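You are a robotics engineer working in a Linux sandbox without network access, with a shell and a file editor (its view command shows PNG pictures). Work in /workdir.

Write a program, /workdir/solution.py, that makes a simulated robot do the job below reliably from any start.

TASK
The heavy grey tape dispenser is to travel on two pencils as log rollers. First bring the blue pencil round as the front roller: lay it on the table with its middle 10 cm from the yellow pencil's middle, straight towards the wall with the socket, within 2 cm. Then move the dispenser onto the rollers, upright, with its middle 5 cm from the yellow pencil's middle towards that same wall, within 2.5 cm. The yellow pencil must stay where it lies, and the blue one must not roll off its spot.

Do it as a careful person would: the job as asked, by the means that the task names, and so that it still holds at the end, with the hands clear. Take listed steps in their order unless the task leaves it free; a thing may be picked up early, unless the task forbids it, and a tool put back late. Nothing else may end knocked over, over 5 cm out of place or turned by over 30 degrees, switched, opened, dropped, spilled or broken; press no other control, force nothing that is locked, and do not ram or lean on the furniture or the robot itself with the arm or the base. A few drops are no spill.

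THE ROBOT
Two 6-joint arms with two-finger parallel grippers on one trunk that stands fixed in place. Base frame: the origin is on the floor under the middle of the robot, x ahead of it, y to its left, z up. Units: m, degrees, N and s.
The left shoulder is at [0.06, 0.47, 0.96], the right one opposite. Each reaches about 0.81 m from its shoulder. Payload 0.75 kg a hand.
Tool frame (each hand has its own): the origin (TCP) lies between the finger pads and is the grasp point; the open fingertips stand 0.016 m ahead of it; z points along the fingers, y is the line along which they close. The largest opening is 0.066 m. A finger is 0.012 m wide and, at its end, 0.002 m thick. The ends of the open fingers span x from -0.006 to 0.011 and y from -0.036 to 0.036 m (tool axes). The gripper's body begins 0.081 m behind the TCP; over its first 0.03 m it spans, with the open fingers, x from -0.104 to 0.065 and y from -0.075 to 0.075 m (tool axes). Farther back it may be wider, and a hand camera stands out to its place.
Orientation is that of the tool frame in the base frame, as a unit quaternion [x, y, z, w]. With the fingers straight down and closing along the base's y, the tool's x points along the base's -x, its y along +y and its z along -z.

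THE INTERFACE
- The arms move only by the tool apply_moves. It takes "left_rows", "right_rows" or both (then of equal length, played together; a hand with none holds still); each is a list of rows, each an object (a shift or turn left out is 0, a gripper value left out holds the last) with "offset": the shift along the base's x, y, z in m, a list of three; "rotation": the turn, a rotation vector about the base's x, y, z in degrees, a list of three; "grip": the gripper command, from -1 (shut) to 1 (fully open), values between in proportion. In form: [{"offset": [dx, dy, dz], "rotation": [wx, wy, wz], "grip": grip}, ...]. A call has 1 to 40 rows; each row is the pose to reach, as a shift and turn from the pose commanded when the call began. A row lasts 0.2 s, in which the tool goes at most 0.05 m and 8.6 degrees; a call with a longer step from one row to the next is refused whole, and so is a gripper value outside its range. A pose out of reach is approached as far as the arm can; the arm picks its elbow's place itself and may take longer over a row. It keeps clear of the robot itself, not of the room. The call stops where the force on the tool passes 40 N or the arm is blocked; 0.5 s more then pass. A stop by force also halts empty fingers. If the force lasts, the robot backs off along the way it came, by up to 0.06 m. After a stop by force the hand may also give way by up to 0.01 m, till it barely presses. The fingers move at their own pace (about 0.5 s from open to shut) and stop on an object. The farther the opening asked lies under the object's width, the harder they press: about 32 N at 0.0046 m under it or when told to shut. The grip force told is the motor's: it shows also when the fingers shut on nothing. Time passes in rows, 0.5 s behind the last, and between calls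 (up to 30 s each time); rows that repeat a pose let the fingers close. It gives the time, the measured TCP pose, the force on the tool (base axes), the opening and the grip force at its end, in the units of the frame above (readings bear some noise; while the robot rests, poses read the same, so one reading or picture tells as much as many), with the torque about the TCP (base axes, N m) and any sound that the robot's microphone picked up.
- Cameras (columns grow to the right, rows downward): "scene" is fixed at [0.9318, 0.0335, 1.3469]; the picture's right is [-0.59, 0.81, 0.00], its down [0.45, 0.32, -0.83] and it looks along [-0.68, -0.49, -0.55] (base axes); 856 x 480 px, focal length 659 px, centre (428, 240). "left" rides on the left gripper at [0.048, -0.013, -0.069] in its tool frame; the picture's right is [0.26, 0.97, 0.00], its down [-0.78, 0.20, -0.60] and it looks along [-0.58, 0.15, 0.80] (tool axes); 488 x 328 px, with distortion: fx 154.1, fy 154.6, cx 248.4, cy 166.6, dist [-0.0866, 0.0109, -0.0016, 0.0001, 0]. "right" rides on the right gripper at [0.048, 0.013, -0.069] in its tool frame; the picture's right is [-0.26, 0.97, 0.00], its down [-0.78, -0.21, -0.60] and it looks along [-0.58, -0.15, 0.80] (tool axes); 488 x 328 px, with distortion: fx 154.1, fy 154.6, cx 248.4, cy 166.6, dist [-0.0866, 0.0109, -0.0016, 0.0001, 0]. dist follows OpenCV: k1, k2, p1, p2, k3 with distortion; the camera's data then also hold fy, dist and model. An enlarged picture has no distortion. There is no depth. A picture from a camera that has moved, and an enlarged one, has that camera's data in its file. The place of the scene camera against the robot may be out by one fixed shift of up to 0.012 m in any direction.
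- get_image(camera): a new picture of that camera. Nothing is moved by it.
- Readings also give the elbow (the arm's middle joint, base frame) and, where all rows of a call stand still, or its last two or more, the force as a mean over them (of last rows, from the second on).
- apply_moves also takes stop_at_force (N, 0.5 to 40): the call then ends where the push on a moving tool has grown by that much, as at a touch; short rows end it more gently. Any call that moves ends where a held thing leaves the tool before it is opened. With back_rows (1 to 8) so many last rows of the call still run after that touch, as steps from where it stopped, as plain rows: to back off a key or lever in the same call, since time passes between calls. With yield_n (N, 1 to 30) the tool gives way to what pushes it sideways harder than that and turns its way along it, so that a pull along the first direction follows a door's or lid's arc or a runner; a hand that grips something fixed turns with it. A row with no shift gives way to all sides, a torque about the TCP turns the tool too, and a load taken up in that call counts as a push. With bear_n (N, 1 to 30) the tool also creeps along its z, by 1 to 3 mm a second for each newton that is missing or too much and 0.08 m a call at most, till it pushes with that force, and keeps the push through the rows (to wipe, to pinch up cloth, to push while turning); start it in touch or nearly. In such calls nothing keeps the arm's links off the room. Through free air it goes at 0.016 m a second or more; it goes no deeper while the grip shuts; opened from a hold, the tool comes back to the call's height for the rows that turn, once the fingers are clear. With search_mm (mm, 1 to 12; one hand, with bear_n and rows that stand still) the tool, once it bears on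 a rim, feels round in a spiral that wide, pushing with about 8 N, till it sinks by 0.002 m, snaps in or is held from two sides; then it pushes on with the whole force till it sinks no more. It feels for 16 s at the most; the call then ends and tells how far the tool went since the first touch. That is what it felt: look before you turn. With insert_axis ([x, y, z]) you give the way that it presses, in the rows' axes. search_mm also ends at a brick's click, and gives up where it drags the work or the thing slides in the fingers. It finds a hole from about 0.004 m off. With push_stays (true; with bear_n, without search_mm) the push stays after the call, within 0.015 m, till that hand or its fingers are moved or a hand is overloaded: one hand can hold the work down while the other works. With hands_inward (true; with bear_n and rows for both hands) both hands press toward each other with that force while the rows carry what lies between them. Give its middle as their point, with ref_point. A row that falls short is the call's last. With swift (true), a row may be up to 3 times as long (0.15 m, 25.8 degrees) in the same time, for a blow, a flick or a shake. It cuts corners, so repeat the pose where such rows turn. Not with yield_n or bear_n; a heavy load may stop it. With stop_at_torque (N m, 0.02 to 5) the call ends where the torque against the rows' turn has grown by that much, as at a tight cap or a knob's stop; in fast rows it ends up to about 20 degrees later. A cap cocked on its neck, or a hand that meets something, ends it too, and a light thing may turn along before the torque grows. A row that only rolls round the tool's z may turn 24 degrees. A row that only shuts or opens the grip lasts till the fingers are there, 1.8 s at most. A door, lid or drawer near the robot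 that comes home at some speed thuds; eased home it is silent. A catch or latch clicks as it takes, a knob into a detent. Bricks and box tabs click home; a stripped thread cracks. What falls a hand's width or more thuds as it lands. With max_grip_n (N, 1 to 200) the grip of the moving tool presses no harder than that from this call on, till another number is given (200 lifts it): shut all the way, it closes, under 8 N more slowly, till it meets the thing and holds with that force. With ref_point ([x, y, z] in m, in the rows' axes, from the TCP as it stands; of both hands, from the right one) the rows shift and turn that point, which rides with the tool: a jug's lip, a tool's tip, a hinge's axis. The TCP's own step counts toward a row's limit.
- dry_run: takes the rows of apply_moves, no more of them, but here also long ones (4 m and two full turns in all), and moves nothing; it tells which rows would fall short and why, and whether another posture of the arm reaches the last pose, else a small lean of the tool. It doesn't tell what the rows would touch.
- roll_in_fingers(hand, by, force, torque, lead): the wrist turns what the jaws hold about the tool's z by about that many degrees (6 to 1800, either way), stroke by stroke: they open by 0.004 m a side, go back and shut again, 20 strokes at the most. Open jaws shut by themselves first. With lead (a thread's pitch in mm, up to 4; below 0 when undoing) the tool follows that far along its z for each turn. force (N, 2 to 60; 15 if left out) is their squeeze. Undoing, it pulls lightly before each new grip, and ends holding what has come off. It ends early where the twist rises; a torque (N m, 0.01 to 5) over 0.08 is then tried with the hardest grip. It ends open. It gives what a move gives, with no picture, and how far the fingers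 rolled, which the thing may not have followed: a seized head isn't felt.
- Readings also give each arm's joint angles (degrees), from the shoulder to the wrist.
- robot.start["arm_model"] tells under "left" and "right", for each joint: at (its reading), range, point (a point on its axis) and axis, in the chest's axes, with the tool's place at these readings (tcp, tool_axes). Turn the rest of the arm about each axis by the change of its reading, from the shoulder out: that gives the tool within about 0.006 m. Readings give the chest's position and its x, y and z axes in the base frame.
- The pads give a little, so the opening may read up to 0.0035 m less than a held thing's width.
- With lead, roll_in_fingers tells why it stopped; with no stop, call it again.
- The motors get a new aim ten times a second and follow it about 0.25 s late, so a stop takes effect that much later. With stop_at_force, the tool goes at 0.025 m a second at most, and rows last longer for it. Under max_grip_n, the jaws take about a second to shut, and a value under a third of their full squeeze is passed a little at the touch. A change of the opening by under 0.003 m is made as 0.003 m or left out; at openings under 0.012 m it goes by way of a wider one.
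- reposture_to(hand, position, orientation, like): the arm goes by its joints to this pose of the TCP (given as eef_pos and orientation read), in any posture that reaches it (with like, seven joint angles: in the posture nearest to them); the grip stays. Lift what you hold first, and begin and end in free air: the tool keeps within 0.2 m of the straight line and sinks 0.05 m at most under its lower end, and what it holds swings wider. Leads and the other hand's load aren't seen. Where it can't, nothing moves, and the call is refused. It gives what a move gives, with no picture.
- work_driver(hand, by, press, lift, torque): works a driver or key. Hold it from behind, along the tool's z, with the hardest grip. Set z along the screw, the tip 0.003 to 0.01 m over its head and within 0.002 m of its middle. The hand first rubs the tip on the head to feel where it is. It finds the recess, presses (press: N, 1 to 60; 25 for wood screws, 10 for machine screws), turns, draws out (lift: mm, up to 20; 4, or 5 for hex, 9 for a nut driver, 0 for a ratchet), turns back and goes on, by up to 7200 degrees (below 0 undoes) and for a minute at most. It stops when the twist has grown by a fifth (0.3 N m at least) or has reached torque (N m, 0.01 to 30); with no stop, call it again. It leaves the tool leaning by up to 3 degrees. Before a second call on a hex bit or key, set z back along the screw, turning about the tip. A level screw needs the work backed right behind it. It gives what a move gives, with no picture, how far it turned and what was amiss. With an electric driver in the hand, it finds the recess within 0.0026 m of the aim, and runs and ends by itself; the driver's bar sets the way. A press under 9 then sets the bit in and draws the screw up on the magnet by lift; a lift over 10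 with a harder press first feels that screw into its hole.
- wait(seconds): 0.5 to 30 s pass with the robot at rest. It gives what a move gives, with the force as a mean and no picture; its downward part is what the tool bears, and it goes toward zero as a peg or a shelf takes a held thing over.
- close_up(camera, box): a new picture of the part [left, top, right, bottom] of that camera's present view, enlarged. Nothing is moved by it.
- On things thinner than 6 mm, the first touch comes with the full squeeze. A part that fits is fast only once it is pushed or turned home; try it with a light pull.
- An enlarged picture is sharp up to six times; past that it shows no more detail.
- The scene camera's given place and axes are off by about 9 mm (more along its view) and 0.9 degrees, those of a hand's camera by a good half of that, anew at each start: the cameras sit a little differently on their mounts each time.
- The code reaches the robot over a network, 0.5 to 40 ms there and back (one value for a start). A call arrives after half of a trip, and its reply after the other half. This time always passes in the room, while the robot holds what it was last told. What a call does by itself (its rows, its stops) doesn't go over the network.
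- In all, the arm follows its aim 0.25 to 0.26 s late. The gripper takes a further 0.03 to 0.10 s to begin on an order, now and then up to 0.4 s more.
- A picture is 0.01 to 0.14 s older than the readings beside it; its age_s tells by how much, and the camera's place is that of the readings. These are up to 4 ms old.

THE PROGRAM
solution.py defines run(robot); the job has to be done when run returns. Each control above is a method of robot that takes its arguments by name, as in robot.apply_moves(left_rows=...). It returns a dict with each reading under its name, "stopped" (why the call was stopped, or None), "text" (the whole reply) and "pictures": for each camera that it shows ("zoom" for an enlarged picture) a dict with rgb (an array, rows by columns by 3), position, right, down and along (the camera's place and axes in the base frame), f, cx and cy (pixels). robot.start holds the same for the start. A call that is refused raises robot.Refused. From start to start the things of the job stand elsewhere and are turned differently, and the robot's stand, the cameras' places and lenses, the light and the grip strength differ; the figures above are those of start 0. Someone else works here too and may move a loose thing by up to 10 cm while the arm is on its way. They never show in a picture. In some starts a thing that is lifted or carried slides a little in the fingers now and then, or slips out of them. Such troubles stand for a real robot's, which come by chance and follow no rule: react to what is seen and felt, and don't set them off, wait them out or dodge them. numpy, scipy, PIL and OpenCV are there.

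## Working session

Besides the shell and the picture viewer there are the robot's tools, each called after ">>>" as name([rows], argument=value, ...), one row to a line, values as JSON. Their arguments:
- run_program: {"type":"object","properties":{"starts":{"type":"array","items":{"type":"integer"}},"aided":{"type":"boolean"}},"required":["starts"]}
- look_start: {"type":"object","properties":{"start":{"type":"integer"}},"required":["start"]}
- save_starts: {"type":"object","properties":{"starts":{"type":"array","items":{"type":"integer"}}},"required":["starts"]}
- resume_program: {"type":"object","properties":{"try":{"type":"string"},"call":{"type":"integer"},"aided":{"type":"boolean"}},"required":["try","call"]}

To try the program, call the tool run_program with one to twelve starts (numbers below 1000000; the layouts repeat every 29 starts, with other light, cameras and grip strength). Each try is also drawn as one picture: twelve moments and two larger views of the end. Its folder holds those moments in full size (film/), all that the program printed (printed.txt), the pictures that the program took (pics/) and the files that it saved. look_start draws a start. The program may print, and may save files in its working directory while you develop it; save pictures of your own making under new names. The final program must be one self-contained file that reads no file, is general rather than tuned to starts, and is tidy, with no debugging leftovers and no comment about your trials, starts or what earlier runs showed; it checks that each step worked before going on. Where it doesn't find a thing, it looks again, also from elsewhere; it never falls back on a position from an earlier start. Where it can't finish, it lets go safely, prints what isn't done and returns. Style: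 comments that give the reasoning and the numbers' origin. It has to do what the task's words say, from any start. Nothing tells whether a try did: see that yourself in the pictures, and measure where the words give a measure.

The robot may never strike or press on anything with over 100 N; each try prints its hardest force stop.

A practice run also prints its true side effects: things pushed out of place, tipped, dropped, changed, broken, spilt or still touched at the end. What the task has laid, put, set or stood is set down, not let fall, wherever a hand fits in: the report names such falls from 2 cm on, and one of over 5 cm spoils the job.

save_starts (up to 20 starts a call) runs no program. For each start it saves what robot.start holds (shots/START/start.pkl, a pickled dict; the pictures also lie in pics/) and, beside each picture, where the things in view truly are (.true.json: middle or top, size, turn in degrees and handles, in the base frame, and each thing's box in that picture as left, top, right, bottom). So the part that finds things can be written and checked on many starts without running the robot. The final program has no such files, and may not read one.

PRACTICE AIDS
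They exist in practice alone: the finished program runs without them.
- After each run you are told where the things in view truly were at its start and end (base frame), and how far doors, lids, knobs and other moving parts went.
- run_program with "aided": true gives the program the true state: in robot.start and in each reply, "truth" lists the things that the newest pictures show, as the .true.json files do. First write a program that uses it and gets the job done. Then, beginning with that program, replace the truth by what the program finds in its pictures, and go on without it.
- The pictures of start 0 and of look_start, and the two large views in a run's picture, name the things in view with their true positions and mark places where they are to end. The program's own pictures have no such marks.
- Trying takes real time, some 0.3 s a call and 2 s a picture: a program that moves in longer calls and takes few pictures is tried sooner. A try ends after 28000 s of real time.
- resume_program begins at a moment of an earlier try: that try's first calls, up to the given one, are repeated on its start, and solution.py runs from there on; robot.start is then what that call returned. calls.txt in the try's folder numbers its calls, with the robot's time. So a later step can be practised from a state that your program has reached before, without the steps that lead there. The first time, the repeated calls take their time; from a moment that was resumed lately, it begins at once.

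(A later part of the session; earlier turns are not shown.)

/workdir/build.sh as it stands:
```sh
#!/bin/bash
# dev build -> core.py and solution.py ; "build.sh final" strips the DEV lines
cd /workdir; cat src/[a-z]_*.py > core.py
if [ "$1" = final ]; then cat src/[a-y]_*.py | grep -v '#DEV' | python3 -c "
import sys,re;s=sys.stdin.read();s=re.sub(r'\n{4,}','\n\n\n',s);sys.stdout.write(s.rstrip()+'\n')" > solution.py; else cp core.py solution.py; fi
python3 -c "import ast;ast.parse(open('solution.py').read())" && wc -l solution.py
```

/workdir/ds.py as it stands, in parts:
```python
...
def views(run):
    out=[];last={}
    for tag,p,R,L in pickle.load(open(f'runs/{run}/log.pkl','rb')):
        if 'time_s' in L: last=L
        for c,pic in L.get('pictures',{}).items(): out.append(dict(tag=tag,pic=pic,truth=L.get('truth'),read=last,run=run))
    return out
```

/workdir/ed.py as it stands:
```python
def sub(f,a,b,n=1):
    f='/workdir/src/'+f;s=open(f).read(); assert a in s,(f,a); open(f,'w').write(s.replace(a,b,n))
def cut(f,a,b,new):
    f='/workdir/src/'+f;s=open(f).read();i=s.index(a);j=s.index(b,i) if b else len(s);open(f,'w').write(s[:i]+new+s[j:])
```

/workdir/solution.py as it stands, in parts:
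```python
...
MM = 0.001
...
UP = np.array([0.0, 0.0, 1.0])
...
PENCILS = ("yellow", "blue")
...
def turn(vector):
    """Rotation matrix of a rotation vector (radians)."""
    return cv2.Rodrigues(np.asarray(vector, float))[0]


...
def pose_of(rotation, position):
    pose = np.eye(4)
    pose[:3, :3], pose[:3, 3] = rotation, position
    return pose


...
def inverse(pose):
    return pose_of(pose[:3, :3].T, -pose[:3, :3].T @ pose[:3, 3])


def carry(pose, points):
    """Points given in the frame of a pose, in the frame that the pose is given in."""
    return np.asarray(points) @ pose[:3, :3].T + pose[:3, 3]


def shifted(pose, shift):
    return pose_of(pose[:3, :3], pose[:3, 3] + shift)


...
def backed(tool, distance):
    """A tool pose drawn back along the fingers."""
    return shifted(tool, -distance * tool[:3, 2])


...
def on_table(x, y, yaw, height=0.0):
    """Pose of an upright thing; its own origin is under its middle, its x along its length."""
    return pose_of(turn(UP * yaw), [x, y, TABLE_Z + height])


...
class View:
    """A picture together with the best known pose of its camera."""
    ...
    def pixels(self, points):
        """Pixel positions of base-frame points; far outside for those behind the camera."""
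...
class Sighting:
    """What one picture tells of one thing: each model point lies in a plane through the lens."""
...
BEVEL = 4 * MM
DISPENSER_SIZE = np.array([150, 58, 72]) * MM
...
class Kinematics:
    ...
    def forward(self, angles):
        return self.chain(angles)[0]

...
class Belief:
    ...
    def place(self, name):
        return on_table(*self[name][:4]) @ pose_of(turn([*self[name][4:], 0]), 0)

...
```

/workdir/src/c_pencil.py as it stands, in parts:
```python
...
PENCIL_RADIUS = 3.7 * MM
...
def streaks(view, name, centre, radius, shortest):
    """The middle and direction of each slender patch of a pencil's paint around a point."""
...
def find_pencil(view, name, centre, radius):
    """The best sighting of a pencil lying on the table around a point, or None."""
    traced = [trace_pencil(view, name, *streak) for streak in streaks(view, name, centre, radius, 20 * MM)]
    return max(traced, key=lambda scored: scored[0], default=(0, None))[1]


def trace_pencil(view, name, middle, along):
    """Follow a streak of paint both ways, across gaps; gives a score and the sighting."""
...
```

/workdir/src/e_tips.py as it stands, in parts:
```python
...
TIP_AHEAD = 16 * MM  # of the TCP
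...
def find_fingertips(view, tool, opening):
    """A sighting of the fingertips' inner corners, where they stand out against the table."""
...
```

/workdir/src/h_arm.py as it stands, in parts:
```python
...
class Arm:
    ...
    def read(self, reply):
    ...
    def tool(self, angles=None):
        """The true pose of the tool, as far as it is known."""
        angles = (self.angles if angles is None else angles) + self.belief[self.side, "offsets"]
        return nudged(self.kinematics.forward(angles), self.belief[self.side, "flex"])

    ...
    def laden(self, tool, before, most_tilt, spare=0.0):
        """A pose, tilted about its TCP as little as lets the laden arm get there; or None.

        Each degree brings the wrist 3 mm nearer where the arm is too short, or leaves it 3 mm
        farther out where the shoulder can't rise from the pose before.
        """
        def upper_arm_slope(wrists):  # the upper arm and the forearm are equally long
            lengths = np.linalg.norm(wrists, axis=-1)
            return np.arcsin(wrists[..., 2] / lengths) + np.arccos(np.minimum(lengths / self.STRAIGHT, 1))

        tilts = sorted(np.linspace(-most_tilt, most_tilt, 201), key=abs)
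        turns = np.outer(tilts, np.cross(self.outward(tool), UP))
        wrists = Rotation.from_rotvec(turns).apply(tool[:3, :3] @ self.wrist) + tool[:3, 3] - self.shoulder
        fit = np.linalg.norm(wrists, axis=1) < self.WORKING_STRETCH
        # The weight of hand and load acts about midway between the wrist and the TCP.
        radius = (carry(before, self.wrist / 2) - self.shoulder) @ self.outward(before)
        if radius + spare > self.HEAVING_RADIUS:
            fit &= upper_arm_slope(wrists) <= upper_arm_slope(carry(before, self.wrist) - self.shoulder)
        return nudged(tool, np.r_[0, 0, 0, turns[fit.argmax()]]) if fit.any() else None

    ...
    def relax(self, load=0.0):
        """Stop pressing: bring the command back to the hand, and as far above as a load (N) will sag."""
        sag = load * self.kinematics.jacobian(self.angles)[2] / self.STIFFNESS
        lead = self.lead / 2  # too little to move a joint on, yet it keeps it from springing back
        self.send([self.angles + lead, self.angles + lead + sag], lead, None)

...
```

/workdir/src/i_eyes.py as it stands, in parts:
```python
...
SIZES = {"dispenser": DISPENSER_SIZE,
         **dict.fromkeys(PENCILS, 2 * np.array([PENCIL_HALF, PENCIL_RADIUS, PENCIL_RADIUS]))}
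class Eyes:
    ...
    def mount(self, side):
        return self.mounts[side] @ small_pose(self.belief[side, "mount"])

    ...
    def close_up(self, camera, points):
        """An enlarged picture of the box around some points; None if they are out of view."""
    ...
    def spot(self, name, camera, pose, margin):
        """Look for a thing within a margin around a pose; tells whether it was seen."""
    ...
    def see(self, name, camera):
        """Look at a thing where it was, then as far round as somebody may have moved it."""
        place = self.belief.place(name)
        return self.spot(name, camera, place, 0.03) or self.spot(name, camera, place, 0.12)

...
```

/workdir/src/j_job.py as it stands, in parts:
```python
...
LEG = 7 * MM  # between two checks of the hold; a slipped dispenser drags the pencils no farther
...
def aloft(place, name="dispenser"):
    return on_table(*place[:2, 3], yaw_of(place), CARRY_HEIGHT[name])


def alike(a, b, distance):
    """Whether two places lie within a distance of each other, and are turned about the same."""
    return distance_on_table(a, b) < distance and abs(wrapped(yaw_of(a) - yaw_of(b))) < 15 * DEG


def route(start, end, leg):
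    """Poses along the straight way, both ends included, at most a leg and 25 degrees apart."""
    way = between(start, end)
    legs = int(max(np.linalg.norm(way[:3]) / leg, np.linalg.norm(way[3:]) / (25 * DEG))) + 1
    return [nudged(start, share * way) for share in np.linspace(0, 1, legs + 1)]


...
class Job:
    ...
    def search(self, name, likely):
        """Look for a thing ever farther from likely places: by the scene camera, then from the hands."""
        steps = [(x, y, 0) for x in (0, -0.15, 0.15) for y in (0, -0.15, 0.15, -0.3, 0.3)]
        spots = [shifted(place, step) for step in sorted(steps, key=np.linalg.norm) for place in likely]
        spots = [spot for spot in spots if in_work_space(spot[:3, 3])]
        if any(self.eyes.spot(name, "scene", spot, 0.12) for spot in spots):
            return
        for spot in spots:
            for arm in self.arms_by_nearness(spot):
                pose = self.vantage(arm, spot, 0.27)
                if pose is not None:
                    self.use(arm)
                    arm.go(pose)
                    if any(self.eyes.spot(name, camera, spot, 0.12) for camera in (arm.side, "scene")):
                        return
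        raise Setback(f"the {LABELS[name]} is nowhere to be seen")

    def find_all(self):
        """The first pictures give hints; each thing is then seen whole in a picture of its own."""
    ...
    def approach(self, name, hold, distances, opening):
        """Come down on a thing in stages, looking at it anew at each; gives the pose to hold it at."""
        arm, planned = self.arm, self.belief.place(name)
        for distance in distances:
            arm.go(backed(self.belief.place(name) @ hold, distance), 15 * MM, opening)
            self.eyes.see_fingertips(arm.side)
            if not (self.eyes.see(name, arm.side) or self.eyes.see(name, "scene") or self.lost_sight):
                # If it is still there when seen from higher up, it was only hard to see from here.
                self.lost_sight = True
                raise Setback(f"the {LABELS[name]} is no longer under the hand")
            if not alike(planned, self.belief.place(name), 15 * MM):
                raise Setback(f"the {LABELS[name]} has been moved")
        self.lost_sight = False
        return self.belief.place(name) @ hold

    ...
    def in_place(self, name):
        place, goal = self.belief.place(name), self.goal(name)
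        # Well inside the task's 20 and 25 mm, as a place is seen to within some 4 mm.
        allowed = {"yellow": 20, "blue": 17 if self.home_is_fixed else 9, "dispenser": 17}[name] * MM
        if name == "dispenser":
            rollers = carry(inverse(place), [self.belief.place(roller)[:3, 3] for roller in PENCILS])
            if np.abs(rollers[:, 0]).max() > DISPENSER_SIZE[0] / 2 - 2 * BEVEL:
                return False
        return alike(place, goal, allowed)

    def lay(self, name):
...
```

```bash
cd /workdir && python3 - <<'E'
from ed import *
sub('c_pencil.py','''    traced = [trace_pencil(view, name, *streak) for streak in streaks(view, name, centre, radius, 20 * MM)]
''','''    traced = [trace_pencil(view, name, *streak)
              for streak in streaks(view, name, centre, radius, shortest=20 * MM)]
''')
sub('h_arm.py','''            return np.arcsin(wrists[..., 2] / lengths) + np.arccos(np.minimum(lengths / self.STRAIGHT, 1))
''','''            bend = np.arccos(np.minimum(lengths / self.STRAIGHT, 1))
            return np.arcsin(wrists[..., 2] / lengths) + bend
''')
sub('h_arm.py','''        wrists = Rotation.from_rotvec(turns).apply(tool[:3, :3] @ self.wrist) + tool[:3, 3] - self.shoulder
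''','''        wrists = Rotation.from_rotvec(turns).apply(tool[:3, :3] @ self.wrist)
        wrists += tool[:3, 3] - self.shoulder
''')
sub('h_arm.py','''            fit &= upper_arm_slope(wrists) <= upper_arm_slope(carry(before, self.wrist) - self.shoulder)
''','''            steepest = upper_arm_slope(carry(before, self.wrist) - self.shoulder)
            fit &= upper_arm_slope(wrists) <= steepest
''')
sub('h_arm.py','"""Stop pressing: bring the command back to the hand, and as far above as a load (N) will sag."""','"""Stop pressing: command the hand's own place, raised by what a load (N) will sag."""')
sub('h_arm.py','''        poses = [self.kinematics.forward(q) for q in [self.angles + self.lead + self.strain, *commands]]
''','''        standing = self.angles + self.lead + self.strain  # the command that the rows count from
        poses = [self.kinematics.forward(angles) for angles in (standing, *commands)]
''')
sub('i_eyes.py','''        box = np.r_[np.maximum(pixels.min(0), 0), np.minimum(pixels.max(0) + 1, size)]
        try:
            return self.robot.close_up(camera=camera, box=box.astype(int).tolist())["pictures"]["zoom"]
''','''        box = np.r_[np.maximum(pixels.min(0), 0), np.minimum(pixels.max(0) + 1, size)].astype(int)
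        try:
            return self.robot.close_up(camera=camera, box=box.tolist())["pictures"]["zoom"]
''')
sub('i_eyes.py','''            half = SIZES[name] / 2 + margin
            picture = self.close_up(camera, carry(pose, [
                (x * half[0], y * half[1], z) for x in (-1, 1) for y in (-1, 1) for z in (0, SIZES[name][2])]))
''','''            corners = BOX_CORNERS * (SIZES[name] + [2 * margin, 2 * margin, 0])
            picture = self.close_up(camera, carry(pose, corners))
''')
sub('i_eyes.py','''PENCIL_RADIUS, PENCIL_RADIUS]))}
''','''PENCIL_RADIUS, PENCIL_RADIUS]))}
BOX_CORNERS = np.array([(x, y, z) for x in (-0.5, 0.5) for y in (-0.5, 0.5) for z in (0, 1)])
''')
sub('i_eyes.py','''        sighting = find_fingertips(View(picture, self.mount(side)), np.eye(4), self.arms[side].opening)
''','''        sighting = find_fingertips(View(picture, self.mount(side)), self.arms[side].opening)
''')
sub('e_tips.py','''def find_fingertips(view, tool, opening):
    """A sighting of the fingertips' inner corners, where they stand out against the table."""
''','''def find_fingertips(view, opening):
    """A sighting of the fingertips' inner corners against the table, all in the tool's frame."""
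''')
sub('e_tips.py','grid = carry(tool, np.stack([x, side * (opening / 2 + y), np.full_like(x, TIP_AHEAD)], -1))','grid = np.stack([x, side * (opening / 2 + y), np.full_like(x, TIP_AHEAD)], -1)')
sub('e_tips.py','for axis in tool[:3, :2].T:','for axis in np.eye(3)[:2]:')
sub('e_tips.py','Sighting(tool,','Sighting(np.eye(4),')
sub('j_job.py','''    return pose_of(rotation, UP * 5.5 * MM * abs(np.sin(lean)) - rotation @ [2.5 * MM, 0, TIP_AHEAD])
''','''    ends = rotation @ [2.5 * MM, 0, TIP_AHEAD]
    return pose_of(rotation, UP * 5.5 * MM * abs(np.sin(lean)) - ends)
''')
sub('j_job.py','''            pose = backed(pose_of(turn(np.cross(outward, UP) * lean) @ upright, place[:3, 3]), distance)
''','''            rotation = turn(np.cross(outward, UP) * lean) @ upright
            pose = backed(pose_of(rotation, place[:3, 3]), distance)
''')
sub('j_job.py','''        return sorted(self.arms.values(), key=lambda arm: np.linalg.norm(place[:3, 3] - arm.shoulder))
''','''        middle = place[:3, 3]
        return sorted(self.arms.values(), key=lambda arm: np.linalg.norm(middle - arm.shoulder))
''')
sub('j_job.py','''"""Look for a thing ever farther from likely places: by the scene camera, then from the hands."""
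        steps = [(x, y, 0) for x in (0, -0.15, 0.15) for y in (0, -0.15, 0.15, -0.3, 0.3)]
        spots = [shifted(place, step) for step in sorted(steps, key=np.linalg.norm) for place in likely]
''','''"""Look ever farther from a thing's likely places: by the scene camera, then the hands'."""
        steps = [(x, y, 0) for x in (0, -0.15, 0.15) for y in (0, -0.15, 0.15, -0.3, 0.3)]
        steps.sort(key=np.linalg.norm)  # each look covers 12 cm round its spot, so they overlap
        spots = [shifted(place, step) for step in steps for place in likely]
''')
sub('j_job.py','''                    if any(self.eyes.spot(name, camera, spot, 0.12) for camera in (arm.side, "scene")):
''','''                    if any(self.eyes.spot(name, eye, spot, 0.12) for eye in (arm.side, "scene")):
''')
sub('j_job.py','1.1  # the middle and radius of all that the arms reach','1.1  # middle and radius of the arms\' range')
sub('j_job.py','''                yellow = [middle for middle, _ in streaks(views[0], "yellow", *everywhere, shortest=0.1)]
                likely += [on_table(*middle[:2], 0) for middle in (*yellow, hands)]
''','''                for middle, _ in streaks(views[0], "yellow", *everywhere, shortest=0.1):
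                    likely.append(on_table(*middle[:2], 0))
                likely.append(on_table(*hands[:2], 0))
''')
sub('j_job.py','"""Look at the pencils with the hands clear. Only a fixed camera tells a small shift of all."""','"""Look at the pencils with the hands clear; only a fixed camera tells a shift of both."""')
sub('j_job.py','"""Come down on a thing in stages, looking at it anew at each; gives the pose to hold it at."""','"""Come down on a thing in stages, looking at it at each; gives the pose to hold it at."""')
sub('j_job.py','''            if not (self.eyes.see(name, arm.side) or self.eyes.see(name, "scene") or self.lost_sight):
''','''            seen = self.eyes.see(name, arm.side) or self.eyes.see(name, "scene")
            if not seen and not self.lost_sight:
''')
sub('j_job.py','''        # Well inside the task's 20 and 25 mm, as a place is seen to within some 4 mm.
        allowed = {"yellow": 20, "blue": 17 if self.home_is_fixed else 9, "dispenser": 17}[name] * MM
        if name == "dispenser":
            rollers = carry(inverse(place), [self.belief.place(roller)[:3, 3] for roller in PENCILS])
            if np.abs(rollers[:, 0]).max() > DISPENSER_SIZE[0] / 2 - 2 * BEVEL:
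                return False
        return alike(place, goal, allowed)
''','''        # Inside the task's 20 and 25 mm, as a place is seen to within some 3 mm. The blue pencil
        # is laid closer still, which leaves room for a nudge from the dispenser.
        allowed = {"yellow": 20, "blue": 17 if self.home_is_fixed else 9, "dispenser": 17}[name]
        if name == "dispenser":  # its flat underside has to reach over both rollers
            rollers = [self.belief.place(roller)[:3, 3] for roller in PENCILS]
            if np.abs(carry(inverse(place), rollers)[:, 0]).max() > SIZES[name][0] / 2 - 2 * BEVEL:
                return False
        return alike(place, goal, allowed * MM)
''')
E
./build.sh final; awk 'length>100{print FILENAME":"FNR": "length": "$0}' solution.py; grep -n "note(\|watch\|SIGHTS\|TIPLOG\|\.last\|truth\|open(" solution.py; python3 mock.py 3 | tail -3; python3 mock.py 29 move:dispenser:-0.05:0.03 | tail -3;  python3 mock.py 12 slip:dispenser:0.05 | tail -3; sed -n '/^# -* the job/,$p' solution.py
```

```text
1411 solution.py
solution.py:224: 107:     traced = [trace_pencil(view, name, *streak) for streak in streaks(view, name, centre, radius, 20 * MM)]
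solution.py:756: 106:             return np.arcsin(wrists[..., 2] / lengths) + np.arccos(np.minimum(lengths / self.STRAIGHT, 1))
solution.py:760: 107:         wrists = Rotation.from_rotvec(turns).apply(tool[:3, :3] @ self.wrist) + tool[:3, 3] - self.shoulder
solution.py:765: 104:             fit &= upper_arm_slope(wrists) <= upper_arm_slope(carry(before, self.wrist) - self.shoulder)
solution.py:807: 105:         """Stop pressing: bring the command back to the hand, and as far above as a load (N) will sag."""
solution.py:814: 104:         poses = [self.kinematics.forward(q) for q in [self.angles + self.lead + self.strain, *commands]]
solution.py:886: 103:             return self.robot.close_up(camera=camera, box=box.astype(int).tolist())["pictures"]["zoom"]
solution.py:895: 111:                 (x * half[0], y * half[1], z) for x in (-1, 1) for y in (-1, 1) for z in (0, SIZES[name][2])]))
solution.py:922: 103:         sighting = find_fingertips(View(picture, self.mount(side)), np.eye(4), self.arms[side].opening)
solution.py:951: 101:     return pose_of(rotation, UP * 5.5 * MM * abs(np.sin(lean)) - rotation @ [2.5 * MM, 0, TIP_AHEAD])
solution.py:1021: 104:             pose = backed(pose_of(turn(np.cross(outward, UP) * lean) @ upright, place[:3, 3]), distance)
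solution.py:1027: 102:         return sorted(self.arms.values(), key=lambda arm: np.linalg.norm(place[:3, 3] - arm.shoulder))
solution.py:1030: 105:         """Look for a thing ever farther from likely places: by the scene camera, then from the hands."""
solution.py:1032: 104:         spots = [shifted(place, step) for step in sorted(steps, key=np.linalg.norm) for place in likely]
solution.py:1042: 103:                     if any(self.eyes.spot(name, camera, spot, 0.12) for camera in (arm.side, "scene")):
solution.py:1052: 105:         everywhere = np.array([0.5, 0, TABLE_Z]), 1.1  # the middle and radius of all that the arms reach
solution.py:1068: 105:                 yellow = [middle for middle, _ in streaks(views[0], "yellow", *everywhere, shortest=0.1)]
solution.py:1095: 103:         """Look at the pencils with the hands clear. Only a fixed camera tells a small shift of all."""
solution.py:1155: 103:         """Come down on a thing in stages, looking at it anew at each; gives the pose to hold it at."""
solution.py:1160: 102:             if not (self.eyes.see(name, arm.side) or self.eyes.see(name, "scene") or self.lost_sight):
solution.py:1251: 105:         """A pose that the laden arm gets to: this one, or a tilted one about as clear of the rollers."""
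solution.py:1310: 101:         allowed = {"yellow": 20, "blue": 17 if self.home_is_fixed else 9, "dispenser": 17}[name] * MM
solution.py:1312: 101:             rollers = carry(inverse(place), [self.belief.place(roller)[:3, 3] for roller in PENCILS])
Done.
MOCK end ['3'] [0.0, 2.5, 0.7]
MOCK ['move', 'dispenser', '-0.05', '0.03']
Done.
MOCK end ['29', 'move:dispenser:-0.05:0.03'] [0.0, 2.8, 0.4]
Setback: the left arm stopped: the held thing left the tool
Done.
MOCK end ['12', 'slip:dispenser:0.05'] [0.0, 1.5, 0.5]
# ---------------------------------------------------------------------------- the job

AHEAD = {"yellow": 0.0, "blue": 0.10, "dispenser": 0.05}  # towards the wall, from the task
# The dispenser rides just 10 mm over the rollers. From there a slip leaves it upright between
# the fingers, whereas a real fall on a pencil's end shoots that pencil away.
CARRY_HEIGHT = {"blue": 30 * MM, "dispenser": ROLLER_HEIGHT + 10 * MM}
WEIGHT = 6.0  # of the dispenser (N), which is most of a hand's payload
LEG = 7 * MM  # between two checks of the hold; a slipped dispenser drags the pencils no farther
CLEAR = 85 * MM  # drawn back so far from a hold, the fingertips are above the roll of tape


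def hold_on(name, lean, flip):
    """The tool's pose in the frame of a thing held by its middle. It leans about the jaws' line."""
    rotation = turn(UP * flip) @ turn([0, -lean, 0]) @ FINGERS_DOWN
    if name == "dispenser":
        # The flanks are 39 mm high there. A leaning hand holds a little higher and nearer to
        # the cutter, which then passes 1 cm under the hand's camera.
        return pose_of(rotation, (UP * 24 + np.array([-15, 0, 10]) * np.sin(lean)) * MM)
    # The fingertips' ends, 11 mm wide about tool x = 2.5 mm, stand on the table by a corner.
    return pose_of(rotation, UP * 5.5 * MM * abs(np.sin(lean)) - rotation @ [2.5 * MM, 0, TIP_AHEAD])


def aloft(place, name="dispenser"):
    return on_table(*place[:2, 3], yaw_of(place), CARRY_HEIGHT[name])


def alike(a, b, distance):
    """Whether two places lie within a distance of each other, and are turned about the same."""
    return distance_on_table(a, b) < distance and abs(wrapped(yaw_of(a) - yaw_of(b))) < 15 * DEG


def route(start, end, leg):
    """Poses along the straight way, both ends included, at most a leg and 25 degrees apart."""
    way = between(start, end)
    legs = int(max(np.linalg.norm(way[:3]) / leg, np.linalg.norm(way[3:]) / (25 * DEG))) + 1
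    return [nudged(start, share * way) for share in np.linspace(0, 1, legs + 1)]


def conceded(goal, arm, hold):
    """The dispenser's goal, slid along the rollers and turned a little if the arm is too short.

    A millimetre of sliding, a degree of turning and a degree of tilt (see Arm.laden) together
    bring a leaning hand's wrist 5.5 mm nearer; so each of them stays small.
    """
    share = np.clip((arm.stretch(aloft(goal) @ hold) - arm.WORKING_STRETCH) / (5.5 * MM), 0, 8)
    ahead, aside = np.sign(arm.outward(goal) @ goal[:3, :2])
    return goal @ pose_of(turn(UP * ahead * aside * share * DEG), [0, -aside * share * MM, 0])


def gap_to(dispenser, points):
    """The least distance from the dispenser's footprint to some points."""
    outside = np.abs(carry(inverse(dispenser), points))[..., :2] - DISPENSER_SIZE[:2] / 2
    return np.linalg.norm(np.maximum(outside, 0), axis=-1).min()


def pencil_line(pose):
    return carry(pose, np.outer(np.linspace(-1, 1, 44), [PENCIL_HALF, 0, 0]))


class Job:
    def __init__(self, robot):
        self.robot, self.belief = robot, Belief()
        self.arms = {side: Arm(robot, side, self.belief) for side in SIDES}
        self.eyes = Eyes(robot, self.belief, self.arms)
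        self.parked = set()
        self.arm = None  # the one that is over the table
        self.held = None  # the name of what it holds, and the hold
        self.unchecked = set()  # things that may have moved since they were last seen
        self.home_is_fixed = False
        self.dispenser_side = 1.0  # off which end of the yellow pencil it stood at first
        self.lost_sight = False

    # ------------------------------------------------------------------------ finding things

    def use(self, arm):
        """Give the table to one arm, or to none: the others wait high before their shoulders."""
        for other in self.arms.values():
            if other is not arm and other not in self.parked:
                self.arm = other
                other.go(pose_of(FINGERS_DOWN, other.shoulder + [0.24, 0, 0.09]))
                self.parked.add(other)
        self.parked.discard(arm)
        self.arm = arm

    def vantage(self, arm, place, distance=0.2):
        """A pose that looks down on a place, lengthwise, leaning outward if it must; or None."""
        outward = arm.outward(place)
        upright = turn(UP * (yaw_of(place) + np.pi * (place[:3, 0] @ outward < 0))) @ FINGERS_DOWN
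        for lean in np.arange(0, 41, 4) * DEG:
            pose = backed(pose_of(turn(np.cross(outward, UP) * lean) @ upright, place[:3, 3]), distance)
            if arm.reaches(pose):
                return pose
        return None

    def arms_by_nearness(self, place):
        return sorted(self.arms.values(), key=lambda arm: np.linalg.norm(place[:3, 3] - arm.shoulder))

    def search(self, name, likely):
        """Look for a thing ever farther from likely places: by the scene camera, then from the hands."""
        steps = [(x, y, 0) for x in (0, -0.15, 0.15) for y in (0, -0.15, 0.15, -0.3, 0.3)]
        spots = [shifted(place, step) for step in sorted(steps, key=np.linalg.norm) for place in likely]
        spots = [spot for spot in spots if in_work_space(spot[:3, 3])]
        if any(self.eyes.spot(name, "scene", spot, 0.12) for spot in spots):
            return
        for spot in spots:
            for arm in self.arms_by_nearness(spot):
                pose = self.vantage(arm, spot, 0.27)
                if pose is not None:
                    self.use(arm)
                    arm.go(pose)
                    if any(self.eyes.spot(name, camera, spot, 0.12) for camera in (arm.side, "scene")):
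                        return
        raise Setback(f"the {LABELS[name]} is nowhere to be seen")

    def find_all(self):
        """The first pictures give hints; each thing is then seen whole in a picture of its own."""
        hands = np.mean([self.robot.start[f"{side}_eef_pos"] for side in SIDES], axis=0)
        self.use(None)
        picture = self.robot.get_image(camera="scene")["pictures"]["scene"]
        views = [View(picture, self.eyes.camera_pose("scene", picture)()), self.eyes.first["scene"]]
        everywhere = np.array([0.5, 0, TABLE_Z]), 1.1  # the middle and radius of all that the arms reach
        hints = {}
        for name in THINGS:
            for view in views:
                hint = (find_dispenser(view, *everywhere) if name == "dispenser"
                        else find_pencil(view, name, *everywhere))
                if hint:
                    hints[name] = on_table(*hint.pose[:2, 3], yaw_of(hint.pose))
                    if self.eyes.spot(name, "scene", hints[name], 0.04):
                        break
        for name in sorted(THINGS, key=lambda name: name not in hints):
            if name in self.belief.known:
                continue
            likely = [hints[name]] if name in hints else []
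            found = [self.belief.place(other) for other in THINGS if other in self.belief.known]
            if not found:  # in glare, a mere streak of yellow may be all that shows from afar
                yellow = [middle for middle, _ in streaks(views[0], "yellow", *everywhere, shortest=0.1)]
                likely += [on_table(*middle[:2], 0) for middle in (*yellow, hands)]
            elif not likely or distance_on_table(likely[0], found[0]) > 0.3:
                likely = found[:1]  # the things lie together, so a hint far from the rest is wrong
            self.search(name, likely)

    def inspect(self, name, arm=None):
        """Measure a thing from above, and tick off the others that show where they were."""
        before = {other: self.belief.place(other) for other in THINGS}
        if arm is None:  # beyond 0.7 m, the arm that is already there would look too flatly
            near = self.arm and np.linalg.norm((before[name][:3, 3] - self.arm.shoulder)[:2]) < 0.7
            arm = self.arm if near else self.arms_by_nearness(before[name])[0]
        pose, seen = self.vantage(arm, before[name]), []
        if pose is not None:
            self.use(arm)
            arm.go(pose, opening=FULL_OPENING)
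            self.eyes.see_fingertips(arm.side)
            seen = [other for other in THINGS if self.eyes.see(other, arm.side)]
        for other in seen:
            self.unchecked.discard(other)
            if not alike(before[other], self.belief.place(other), 12 * MM):
                self.unchecked.add(other)  # to be confirmed from straight above its new place
        if name not in seen:
            self.search(name, [before[name]])
            self.unchecked.discard(name)

    def review(self):
        """Look at the pencils with the hands clear. Only a fixed camera tells a small shift of all."""
        self.use(None)
        for name in PENCILS:
            self.eyes.spot(name, "scene", self.belief.place(name), 0.03)
        self.unchecked.update(name for name in THINGS if not self.in_place(name))

    # ------------------------------------------------------------------------ planning

    def goal(self, name):
        """Where a thing belongs, turned the nearer way round.

        The yellow pencil is a roller for the way to the wall, so that way runs square to it,
        away from the robot. Its home is where it lay before the dispenser could disturb it.
        """
        if not self.home_is_fixed:
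            self.belief.mark_home()
        home = self.belief.place("home")
        wall = wrapped(yaw_of(home) + np.pi / 2, np.pi)
        now = yaw_of(self.belief.place(name))
        swing = wrapped((wall if name == "dispenser" else yaw_of(home)) - now, np.pi)
        middle = home[:3, 3] + AHEAD[name] * turn(UP * wall)[:, 0]
        return on_table(*middle[:2], now + swing, ROLLER_HEIGHT if name == "dispenser" else 0)

    def pencil_lines(self):
        return [pencil_line(self.belief.place(name)) for name in PENCILS]

    def siding(self):
        """A place for the dispenser 15 mm off the yellow pencil's end, on the side it came from."""
        aside = self.dispenser_side * (PENCIL_HALF + 15 * MM + DISPENSER_SIZE[1] / 2)
        middle = carry(self.belief.place("home"), [aside, 0, 0])
        return on_table(*middle[:2], yaw_of(self.goal("dispenser")))

    def holds(self, name, goal, leans):
        """Each arm and hold, the most upright first, with which a thing can be taken."""
        place = self.belief.place(name)
        for lean in leans:
            for arm in self.arms_by_nearness(place):
                # The hand's camera looks outward, and the fingers lean that way.
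                outward = sum(pose[:3, 0] @ arm.outward(pose) for pose in (place, goal))
                hold = hold_on(name, lean * DEG, np.pi * (outward < 0))
                if self.can_work(arm, place @ hold):
                    yield arm, hold

    @staticmethod
    def can_work(arm, tool):
        return arm.reaches(tool, arm.WORKING_STRETCH + MM) and arm.reaches(backed(tool, CLEAR))

    def can_carry(self, arm, hold, goal, most_tilt):
        """Whether an arm gets the dispenser from where it stands to a goal through the air."""
        place = self.belief.place("dispenser")
        tool = place @ hold
        for pose in route(aloft(place), aloft(conceded(goal, arm, hold)), LEG):
            tool = arm.laden(pose @ hold, tool, most_tilt, spare=15 * MM)
            if tool is None:
                return False
        return self.can_work(arm, shifted(tool, goal[:3, 3] - aloft(goal)[:3, 3]))

    # ------------------------------------------------------------------------ handling

    def approach(self, name, hold, distances, opening):
        """Come down on a thing in stages, looking at it anew at each; gives the pose to hold it at."""
        arm, planned = self.arm, self.belief.place(name)
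        for distance in distances:
            arm.go(backed(self.belief.place(name) @ hold, distance), 15 * MM, opening)
            self.eyes.see_fingertips(arm.side)
            if not (self.eyes.see(name, arm.side) or self.eyes.see(name, "scene") or self.lost_sight):
                # If it is still there when seen from higher up, it was only hard to see from here.
                self.lost_sight = True
                raise Setback(f"the {LABELS[name]} is no longer under the hand")
            if not alike(planned, self.belief.place(name), 15 * MM):
                raise Setback(f"the {LABELS[name]} has been moved")
        self.lost_sight = False
        return self.belief.place(name) @ hold

    def pick_pencil(self, name, hold):
        tool = self.approach(name, hold, (0.09, 0.04), opening=30 * MM)
        self.arm.touch_down(tool, clear=12 * MM)
        self.arm.relax()
        self.shut_on(name, hold)

    def pick_dispenser(self, hold):
        arm = self.arm
        tool = self.approach("dispenser", hold, (0.12, CLEAR, 0.06), FULL_OPENING)
        # The fingertips pass the flanks' upper edges 32 mm before the hold; centre them above that.
        for distance in np.array([50, 46, 43, 40]) * MM:
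            left = arm.go(backed(tool, distance), pace=5 * MM)
            if abs(left @ tool[:3, 1]) < 1.2 * MM:
                break
        for distance in np.array([30, 20, 10, 0]) * MM:
            left = arm.go(backed(tool, distance), pace=5 * MM)
            if left @ tool[:3, 2] > 8 * MM:
                raise Setback("a finger came down on the dispenser")
        self.shut_on("dispenser", hold)

    def shut_on(self, name, hold):
        self.held = name, hold
        self.arm.grip(0)
        self.check_hold()

    def holding(self):
        # The opening reads up to 3.5 mm under a held thing's width.
        return -5 * MM < self.arm.opening - SIZES[self.held[0]][1] < 3 * MM

    def check_hold(self):
        if not self.holding():
            raise Setback(f"the {LABELS[self.held[0]]} is not in the fingers")

    def take(self, name, arm, hold):
        """Get hold of a thing; False if things aren't where the plan took them to be."""
        self.inspect(name, arm)
        if self.arm is not arm or self.unchecked:
            return False
        if name == "dispenser":
            self.home_is_fixed = True
            self.unchecked.update(THINGS)
            self.pick_dispenser(hold)
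        else:
            self.unchecked.add(name)
            self.pick_pencil(name, hold)
        return True

    def carry_pencil(self, goal):
        name, hold = self.held
        for pose in route(aloft(self.belief.place(name), name), aloft(goal, name), 40 * MM):
            self.arm.go(pose @ hold, pace=10 * MM)
            self.check_hold()
        self.set_down(goal @ hold)

    def carry_dispenser(self, goal):
        """Carry it low and in short legs, making up for any slide before it goes on."""
        arm, (name, hold) = self.arm, self.held
        place = self.belief.place(name)
        hold = shifted(hold, between(hold, inverse(place) @ arm.tool())[:3] * UP)  # as it came out
        self.held = name, hold
        first = self.eyes.view_of_held(arm.side, hold)
        arm.relax(WEIGHT)
        # Straight up first, since it may stand askew on a pencil.
        legs = [pose_of(place[:3, :3], aloft(place)[:3, 3]), *route(aloft(place), aloft(goal), LEG)]
        made_up = 0.0
        while legs:
            leg = legs.pop(0)
            tool = self.bearable(leg @ self.held[1])
            arm.go(tool, pace=6 * MM)
            self.check_hold()
            sunk = dispenser_sunk(first, self.eyes.view_of_held(arm.side, hold))
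            if sunk > made_up + 3 * MM:
                # The flatter the camera looks along the tape, the more of a slide it may miss.
                rise = sunk * (1 + 0.6 * abs(hold[0, 2]))
                made_up, self.held = sunk, (name, shifted(hold, UP * rise))
                legs.insert(0, leg)
                # Too shallow a hold wouldn't catch a slip. It is renewed where the table is bare.
                if sunk > 7 * MM and gap_to(leg, self.pencil_lines()) > 4 * MM:
                    raise Setback("the dispenser has slid in the fingers")
        self.set_down(pose_of(tool[:3, :3], (goal @ self.held[1])[:3, 3]))

    def bearable(self, tool):
        """A pose that the laden arm gets to: this one, or a tilted one about as clear of the rollers."""
        def clearance_missed(pose):  # each degree of tilt lowers an edge of the dispenser by 1 mm
            change = between(tool, pose)
            return abs(change[2] / MM - np.linalg.norm(change[3:]) / DEG)

        poses = [self.arm.laden(shifted(tool, UP * rise), self.arm.tool(), most_tilt=10 * DEG)
                 for rise in np.arange(-6, 7, 2) * MM]
        poses = [pose for pose in poses if pose is not None]
        if not poses:
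            raise Setback("the dispenser is too heavy so far out")
        return min(poses, key=clearance_missed)

    def drag_dispenser(self, goal):
        """Slide it over the table, which takes the half of its weight that the shoulder can't."""
        arm, (name, hold) = self.arm, self.held
        arm.relax(WEIGHT / 2)
        for pose in route(self.belief.place(name), goal, 2 * LEG)[1:]:
            arm.go(pose @ hold, pace=4 * MM, pressing=True)
            self.check_hold()
        self.set_down(goal @ hold)

    def set_down(self, landing):
        """Lower what is held till the table or the rollers bear it, and let go."""
        name, hold = self.held
        height = self.arm.tool()[2, 3] - landing[2, 3]
        self.arm.touch_down(landing, clear=min(height - 6 * MM, 14 * MM))
        self.let_go((landing @ inverse(hold))[2, 3])

    def let_go(self, level):
        arm, (name, hold) = self.arm, self.held
        arm.relax()
        place = arm.tool() @ inverse(hold)
        place[2, 3] = level
        self.belief.put(name, place, [8 * MM, 8 * MM, 4 * DEG, *Belief.ASKEW[3:]])
        arm.grip(SIZES[name][1] + 16 * MM)
        self.held = None
        if name == "dispenser":
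            for roller in PENCILS:
                self.belief.loosen(roller, [5 * MM, 5 * MM, 2 * DEG, 0, 0, 0])

    def clear_hand(self):
        """Put down what the hand may still hold, and draw it back, slowly at first."""
        if self.held and self.holding():
            tool = self.arm.tool()
            self.set_down(shifted(tool, UP * (TABLE_Z - (tool @ inverse(self.held[1]))[2, 3])))
        elif self.held:
            self.let_go(TABLE_Z)
        if self.arm:
            tool = self.arm.tool()
            # Back along the fingers, but never sideways against what stands between them.
            sideways = unit(tool[:3, 1] * [1, 1, 0])
            back = sideways * (tool[:3, 2] @ sideways) - tool[:3, 2]
            for distance, pace in np.array([(15, 6), (40, 9), (80, 14), (140, 22)]) * MM:
                if self.arm.tool()[2, 3] < TABLE_Z + 0.14:
                    self.arm.go(shifted(tool, back * distance), pace)

    def in_place(self, name):
        place, goal = self.belief.place(name), self.goal(name)
        # Well inside the task's 20 and 25 mm, as a place is seen to within some 4 mm.
        allowed = {"yellow": 20, "blue": 17 if self.home_is_fixed else 9, "dispenser": 17}[name] * MM
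        if name == "dispenser":
            rollers = carry(inverse(place), [self.belief.place(roller)[:3, 3] for roller in PENCILS])
            if np.abs(rollers[:, 0]).max() > DISPENSER_SIZE[0] / 2 - 2 * BEVEL:
                return False
        return alike(place, goal, allowed)

    def lay(self, name):
        """Take a pencil to its goal; a dispenser that is in its way goes aside first."""
        goal = self.goal(name)
        way = [pencil_line(pose) for pose in route(self.belief.place(name), goal, LEG)]
        if gap_to(self.belief.place("dispenser"), way) < 4 * MM:
            self.shift_dispenser(self.siding)
            return
        for arm, hold in self.holds(name, goal, range(0, 41, 4)):
            if self.can_work(arm, goal @ hold):
                if self.take(name, arm, hold):
                    self.carry_pencil(self.goal(name))
                return
        raise Setback(f"the {LABELS[name]} is out of reach")

    def shift_dispenser(self, goal_of):
        """Take it towards the place that goal_of gives, which follows what is seen meanwhile."""
        goal = goal_of()
        # Level if that can be done. Past 28 degrees of lean the camera comes close to the cutter.
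        for leans, most_tilt in ((range(0, 29, 4), 0), (range(28, 37, 4), 8 * DEG)):
            for arm, hold in self.holds("dispenser", goal, leans):
                if self.can_carry(arm, hold, goal, most_tilt):
                    if self.take("dispenser", arm, hold):
                        self.carry_dispenser(conceded(goal_of(), arm, hold))
                    return
        # It stands too far out to be lifted inward, so it is first drawn nearer.
        way = route(self.belief.place("dispenser"), self.siding(), LEG)
        if len(way) > 2 and all(gap_to(pose, self.pencil_lines()) > 2 * MM for pose in way[1:]):
            for arm, hold in self.holds("dispenser", goal, range(28, 45, 4)):
                if self.can_work(arm, way[-1] @ hold):
                    if self.take("dispenser", arm, hold):
                        self.drag_dispenser(self.siding())
                    return
        raise Setback("the dispenser is out of reach")

    def step(self):
        """Do the first thing that is still to be done; tells whether there was none."""
        self.clear_hand()
        if len(self.belief.known) < len(THINGS):
            self.find_all()
            self.unchecked.add("blue")
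            beside = inverse(self.belief.place("yellow")) @ self.belief.place("dispenser")
            self.dispenser_side = np.sign(beside[0, 3])
        for name in 2 * ("dispenser", "blue", "yellow"):
            if name in self.unchecked:
                self.inspect(name)
        if gap_to(self.goal("dispenser"), self.belief.place("yellow")[:3, 3]) > 20 * MM:
            return True  # it is no roller any more, and it isn't to be handled
        if not self.in_place("blue"):
            self.lay("blue")
        elif not self.in_place("dispenser"):
            self.shift_dispenser(lambda: self.goal("dispenser"))
        elif self.arm:
            self.review()
        else:
            return True
        return False

    def stand_clear(self):
        self.clear_hand()
        self.use(None)
        return True

    def shortfalls(self):
        """What isn't done, in words."""
        missing = [name for name in THINGS if name not in self.belief.known]
        if missing:
            return [f"the {LABELS[name]} wasn't found" for name in missing]
        return [f"the {LABELS[name]} isn't seen to be in its place"
                for name in THINGS if name in self.unchecked or not self.in_place(name)]


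def persist(robot, action, rounds):
    """Repeat an action till it tells that it is through, or meets one trouble over and over."""
    troubles = []
    for _ in range(rounds):
        try:
            if action():
                return True
            troubles = []
        except (Setback, robot.Refused) as trouble:
            print("Setback:", trouble)
            troubles.append(str(trouble))
            if troubles.count(troubles[-1]) >= 10:
                break
    return False


def run(robot):
    job = Job(robot)
    # Four rounds do the job; each slip or moved thing costs up to three more.
    persist(robot, job.step, rounds=40)
    shortfalls = job.shortfalls()
    if not persist(robot, job.stand_clear, rounds=4):
        shortfalls.append("the hands may not be clear of the table")
    print("Not done: " + "; ".join(shortfalls) if shortfalls else "Done.")  File "<stdin>", line 44
    """A sighting of the fingertips' inner corners, where they stand out against the table."""
                                   ^
SyntaxError: unterminated string literal (detected at line 44)
```

```bash
cd /workdir && cat > /tmp/edits.txt <<'E'
@@c_pencil.py
    traced = [trace_pencil(view, name, *streak) for streak in streaks(view, name, centre, radius, 20 * MM)]
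==
    traced = [trace_pencil(view, name, *streak)
              for streak in streaks(view, name, centre, radius, shortest=20 * MM)]
@@h_arm.py
            return np.arcsin(wrists[..., 2] / lengths) + np.arccos(np.minimum(lengths / self.STRAIGHT, 1))
==
            bend = np.arccos(np.minimum(lengths / self.STRAIGHT, 1))
            return np.arcsin(wrists[..., 2] / lengths) + bend
@@h_arm.py
        wrists = Rotation.from_rotvec(turns).apply(tool[:3, :3] @ self.wrist) + tool[:3, 3] - self.shoulder
==
        wrists = Rotation.from_rotvec(turns).apply(tool[:3, :3] @ self.wrist)
        wrists += tool[:3, 3] - self.shoulder
@@h_arm.py
            fit &= upper_arm_slope(wrists) <= upper_arm_slope(carry(before, self.wrist) - self.shoulder)
==
            steepest = upper_arm_slope(carry(before, self.wrist) - self.shoulder)
            fit &= upper_arm_slope(wrists) <= steepest
@@h_arm.py
        """Stop pressing: bring the command back to the hand, and as far above as a load (N) will sag."""
==
        """Stop pressing: command the hand's own place, raised by what a load (N) will sag."""
@@h_arm.py
        poses = [self.kinematics.forward(q) for q in [self.angles + self.lead + self.strain, *commands]]
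==
        standing = self.angles + self.lead + self.strain  # the command that the rows count from
        poses = [self.kinematics.forward(angles) for angles in (standing, *commands)]
@@i_eyes.py
        box = np.r_[np.maximum(pixels.min(0), 0), np.minimum(pixels.max(0) + 1, size)]
        try:
            return self.robot.close_up(camera=camera, box=box.astype(int).tolist())["pictures"]["zoom"]
==
        box = np.r_[np.maximum(pixels.min(0), 0), np.minimum(pixels.max(0) + 1, size)].astype(int)
        try:
            return self.robot.close_up(camera=camera, box=box.tolist())["pictures"]["zoom"]
@@i_eyes.py
            half = SIZES[name] / 2 + margin
            picture = self.close_up(camera, carry(pose, [
                (x * half[0], y * half[1], z) for x in (-1, 1) for y in (-1, 1) for z in (0, SIZES[name][2])]))
==
            corners = BOX_CORNERS * (SIZES[name] + [2 * margin, 2 * margin, 0])
            picture = self.close_up(camera, carry(pose, corners))
@@i_eyes.py
PENCIL_RADIUS, PENCIL_RADIUS]))}
==
PENCIL_RADIUS, PENCIL_RADIUS]))}
BOX_CORNERS = np.array([(x, y, z) for x in (-0.5, 0.5) for y in (-0.5, 0.5) for z in (0, 1)])
@@i_eyes.py
        sighting = find_fingertips(View(picture, self.mount(side)), np.eye(4), self.arms[side].opening)
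==
        sighting = find_fingertips(View(picture, self.mount(side)), self.arms[side].opening)
@@e_tips.py
def find_fingertips(view, tool, opening):
    """A sighting of the fingertips' inner corners, where they stand out against the table."""
==
def find_fingertips(view, opening):
    """A sighting of the fingertips' inner corners against the table, all in the tool's frame."""
@@e_tips.py
grid = carry(tool, np.stack([x, side * (opening / 2 + y), np.full_like(x, TIP_AHEAD)], -1))
==
grid = np.stack([x, side * (opening / 2 + y), np.full_like(x, TIP_AHEAD)], -1)
@@e_tips.py
for axis in tool[:3, :2].T:
==
for axis in np.eye(3)[:2]:
@@e_tips.py
Sighting(tool, points, normals, [0.25 * MM] * 4)
==
Sighting(np.eye(4), points, normals, [0.25 * MM] * 4)
@@j_job.py
    return pose_of(rotation, UP * 5.5 * MM * abs(np.sin(lean)) - rotation @ [2.5 * MM, 0, TIP_AHEAD])
==
    ends = rotation @ [2.5 * MM, 0, TIP_AHEAD]
    return pose_of(rotation, UP * 5.5 * MM * abs(np.sin(lean)) - ends)
@@j_job.py
            pose = backed(pose_of(turn(np.cross(outward, UP) * lean) @ upright, place[:3, 3]), distance)
==
            rotation = turn(np.cross(outward, UP) * lean) @ upright
            pose = backed(pose_of(rotation, place[:3, 3]), distance)
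@@j_job.py
        return sorted(self.arms.values(), key=lambda arm: np.linalg.norm(place[:3, 3] - arm.shoulder))
==
        middle = place[:3, 3]
        return sorted(self.arms.values(), key=lambda arm: np.linalg.norm(middle - arm.shoulder))
@@j_job.py
        """Look for a thing ever farther from likely places: by the scene camera, then from the hands."""
        steps = [(x, y, 0) for x in (0, -0.15, 0.15) for y in (0, -0.15, 0.15, -0.3, 0.3)]
        spots = [shifted(place, step) for step in sorted(steps, key=np.linalg.norm) for place in likely]
==
        """Look ever farther from a thing's likely places: by the scene camera, then the hands'."""
        steps = [(x, y, 0) for x in (0, -0.15, 0.15) for y in (0, -0.15, 0.15, -0.3, 0.3)]
        steps.sort(key=np.linalg.norm)  # each look covers 12 cm round its spot, so they overlap
        spots = [shifted(place, step) for step in steps for place in likely]
@@j_job.py
                    if any(self.eyes.spot(name, camera, spot, 0.12) for camera in (arm.side, "scene")):
==
                    if any(self.eyes.spot(name, eye, spot, 0.12) for eye in (arm.side, "scene")):
@@j_job.py
1.1  # the middle and radius of all that the arms reach
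==
1.1  # middle and radius of the arms' range
@@j_job.py
                yellow = [middle for middle, _ in streaks(views[0], "yellow", *everywhere, shortest=0.1)]
                likely += [on_table(*middle[:2], 0) for middle in (*yellow, hands)]
==
                for middle, _ in streaks(views[0], "yellow", *everywhere, shortest=0.1):
                    likely.append(on_table(*middle[:2], 0))
                likely.append(on_table(*hands[:2], 0))
@@j_job.py
"""Look at the pencils with the hands clear. Only a fixed camera tells a small shift of all."""
==
"""Look at the pencils with the hands clear; only a fixed camera tells a shift of both."""
@@j_job.py
"""Come down on a thing in stages, looking at it anew at each; gives the pose to hold it at."""
==
"""Come down on a thing in stages, looking at it at each; gives the pose to hold it at."""
@@j_job.py
            if not (self.eyes.see(name, arm.side) or self.eyes.see(name, "scene") or self.lost_sight):
==
            seen = self.eyes.see(name, arm.side) or self.eyes.see(name, "scene")
            if not seen and not self.lost_sight:
@@j_job.py
        # Well inside the task's 20 and 25 mm, as a place is seen to within some 4 mm.
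        allowed = {"yellow": 20, "blue": 17 if self.home_is_fixed else 9, "dispenser": 17}[name] * MM
        if name == "dispenser":
            rollers = carry(inverse(place), [self.belief.place(roller)[:3, 3] for roller in PENCILS])
            if np.abs(rollers[:, 0]).max() > DISPENSER_SIZE[0] / 2 - 2 * BEVEL:
                return False
        return alike(place, goal, allowed)
==
        # Inside the task's 20 and 25 mm, as a place is seen to within some 3 mm. The blue pencil
        # is laid closer still, which leaves room for a nudge from the dispenser.
        allowed = {"yellow": 20, "blue": 17 if self.home_is_fixed else 9, "dispenser": 17}[name]
        if name == "dispenser":  # its flat underside has to reach over both rollers
            rollers = [self.belief.place(roller)[:3, 3] for roller in PENCILS]
            if np.abs(carry(inverse(place), rollers)[:, 0]).max() > SIZES[name][0] / 2 - 2 * BEVEL:
                return False
        return alike(place, goal, allowed * MM)
@@j_job.py
        legs = [pose_of(place[:3, :3], aloft(place)[:3, 3]), *route(aloft(place), aloft(goal), LEG)]
==
        lifted = pose_of(place[:3, :3], aloft(place)[:3, 3])
        legs = [lifted, *route(aloft(place), aloft(goal), LEG)]
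@@j_job.py
class Job:
==
class Job:
    """Decides from what is seen which step is open, and does it with the arm that can."""

@@j_job.py
        self.home_is_fixed = False
==
        self.home_is_fixed = False  # till then the goals follow the yellow pencil
@@j_job.py
        self.lost_sight = False

==
        self.lost_sight = False  # of a thing, during the last approach to it

@@j_job.py
        except (Setback, robot.Refused) as trouble:
==
        except (Setback, robot.Refused, ValueError) as trouble:  # the last is a fit that failed
E
python3 - <<'E'
from ed import *
for blk in open('/tmp/edits.txt').read().split('@@')[1:]:
    f,rest=blk.split('\n',1);a,b=rest.split('\n==\n');sub(f,a+'\n',b)
E
./build.sh final; awk 'length>100{print FILENAME":"FNR": "length": "$0}' solution.py; grep -n "note(\|watch\|SIGHTS\|TIPLOG\|\.last\|truth\|open(" solution.py; python3 mock.py 3 | tail -3; python3 mock.py 29 move:dispenser:-0.05:0.03 | tail -3;  python3 mock.py 12 slip:dispenser:0.05 | tail -3; grep -n -B3 "^# ----" solution.py | grep -v "^[0-9]*-$" | head -40
```

```text
1426 solution.py
solution.py:1265: 105:         """A pose that the laden arm gets to: this one, or a tilted one about as clear of the rollers."""
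Done.
MOCK end ['3'] [0.0, 2.5, 0.7]
MOCK ['move', 'dispenser', '-0.05', '0.03']
Done.
MOCK end ['29', 'move:dispenser:-0.05:0.03'] [0.0, 2.8, 0.4]
Setback: the left arm stopped: the held thing left the tool
Done.
MOCK end ['12', 'slip:dispenser:0.05'] [0.0, 1.5, 0.5]
28-    """A step didn't work out; the job looks at the table again and goes on from what it sees."""
31:# ---------------------------------------------------------------------------- geometry
--
100-    return (angle + period / 2) % period - period / 2
103:# ---------------------------------------------------------------------------- pictures
--
184-        return np.sum(carry(in_camera, self.points) * self.normals, axis=1) / self.sigmas
187:# ---------------------------------------------------------------------------- pencils
--
298-    return None
301:# ---------------------------------------------------------------------------- dispenser
--
504-    return max(depths, key=lambda depth: wanted @ dispenser_markings(now, depth))
507:# ---------------------------------------------------------------------------- fingertips
--
538-    return Sighting(np.eye(4), points, normals, [0.25 * MM] * 4)
541:# ---------------------------------------------------------------------------- kinematics
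--
585-        return None
588:# ---------------------------------------------------------------------------- belief
--
680-        return False
683:# ---------------------------------------------------------------------------- arms
--
847-        raise Setback("nothing was felt where the table should be")
850:# ---------------------------------------------------------------------------- looking
--
934-        return View(picture, hold @ self.mount(side))
937:# ---------------------------------------------------------------------------- the job
```

```bash
cd /workdir && python3 - <<'E'
from ed import *
sub('j_job.py','"""A pose that the laden arm gets to: this one, or a tilted one about as clear of the rollers."""','"""A pose that the laden arm gets to: this one, or a tilted one as clear of the rollers."""')
E
./build.sh final; md5sum solution.py; cp solution.py final_v1.py
```

```text
1426 solution.py
674cc48716d78e90336e3ba704019346  solution.py
```

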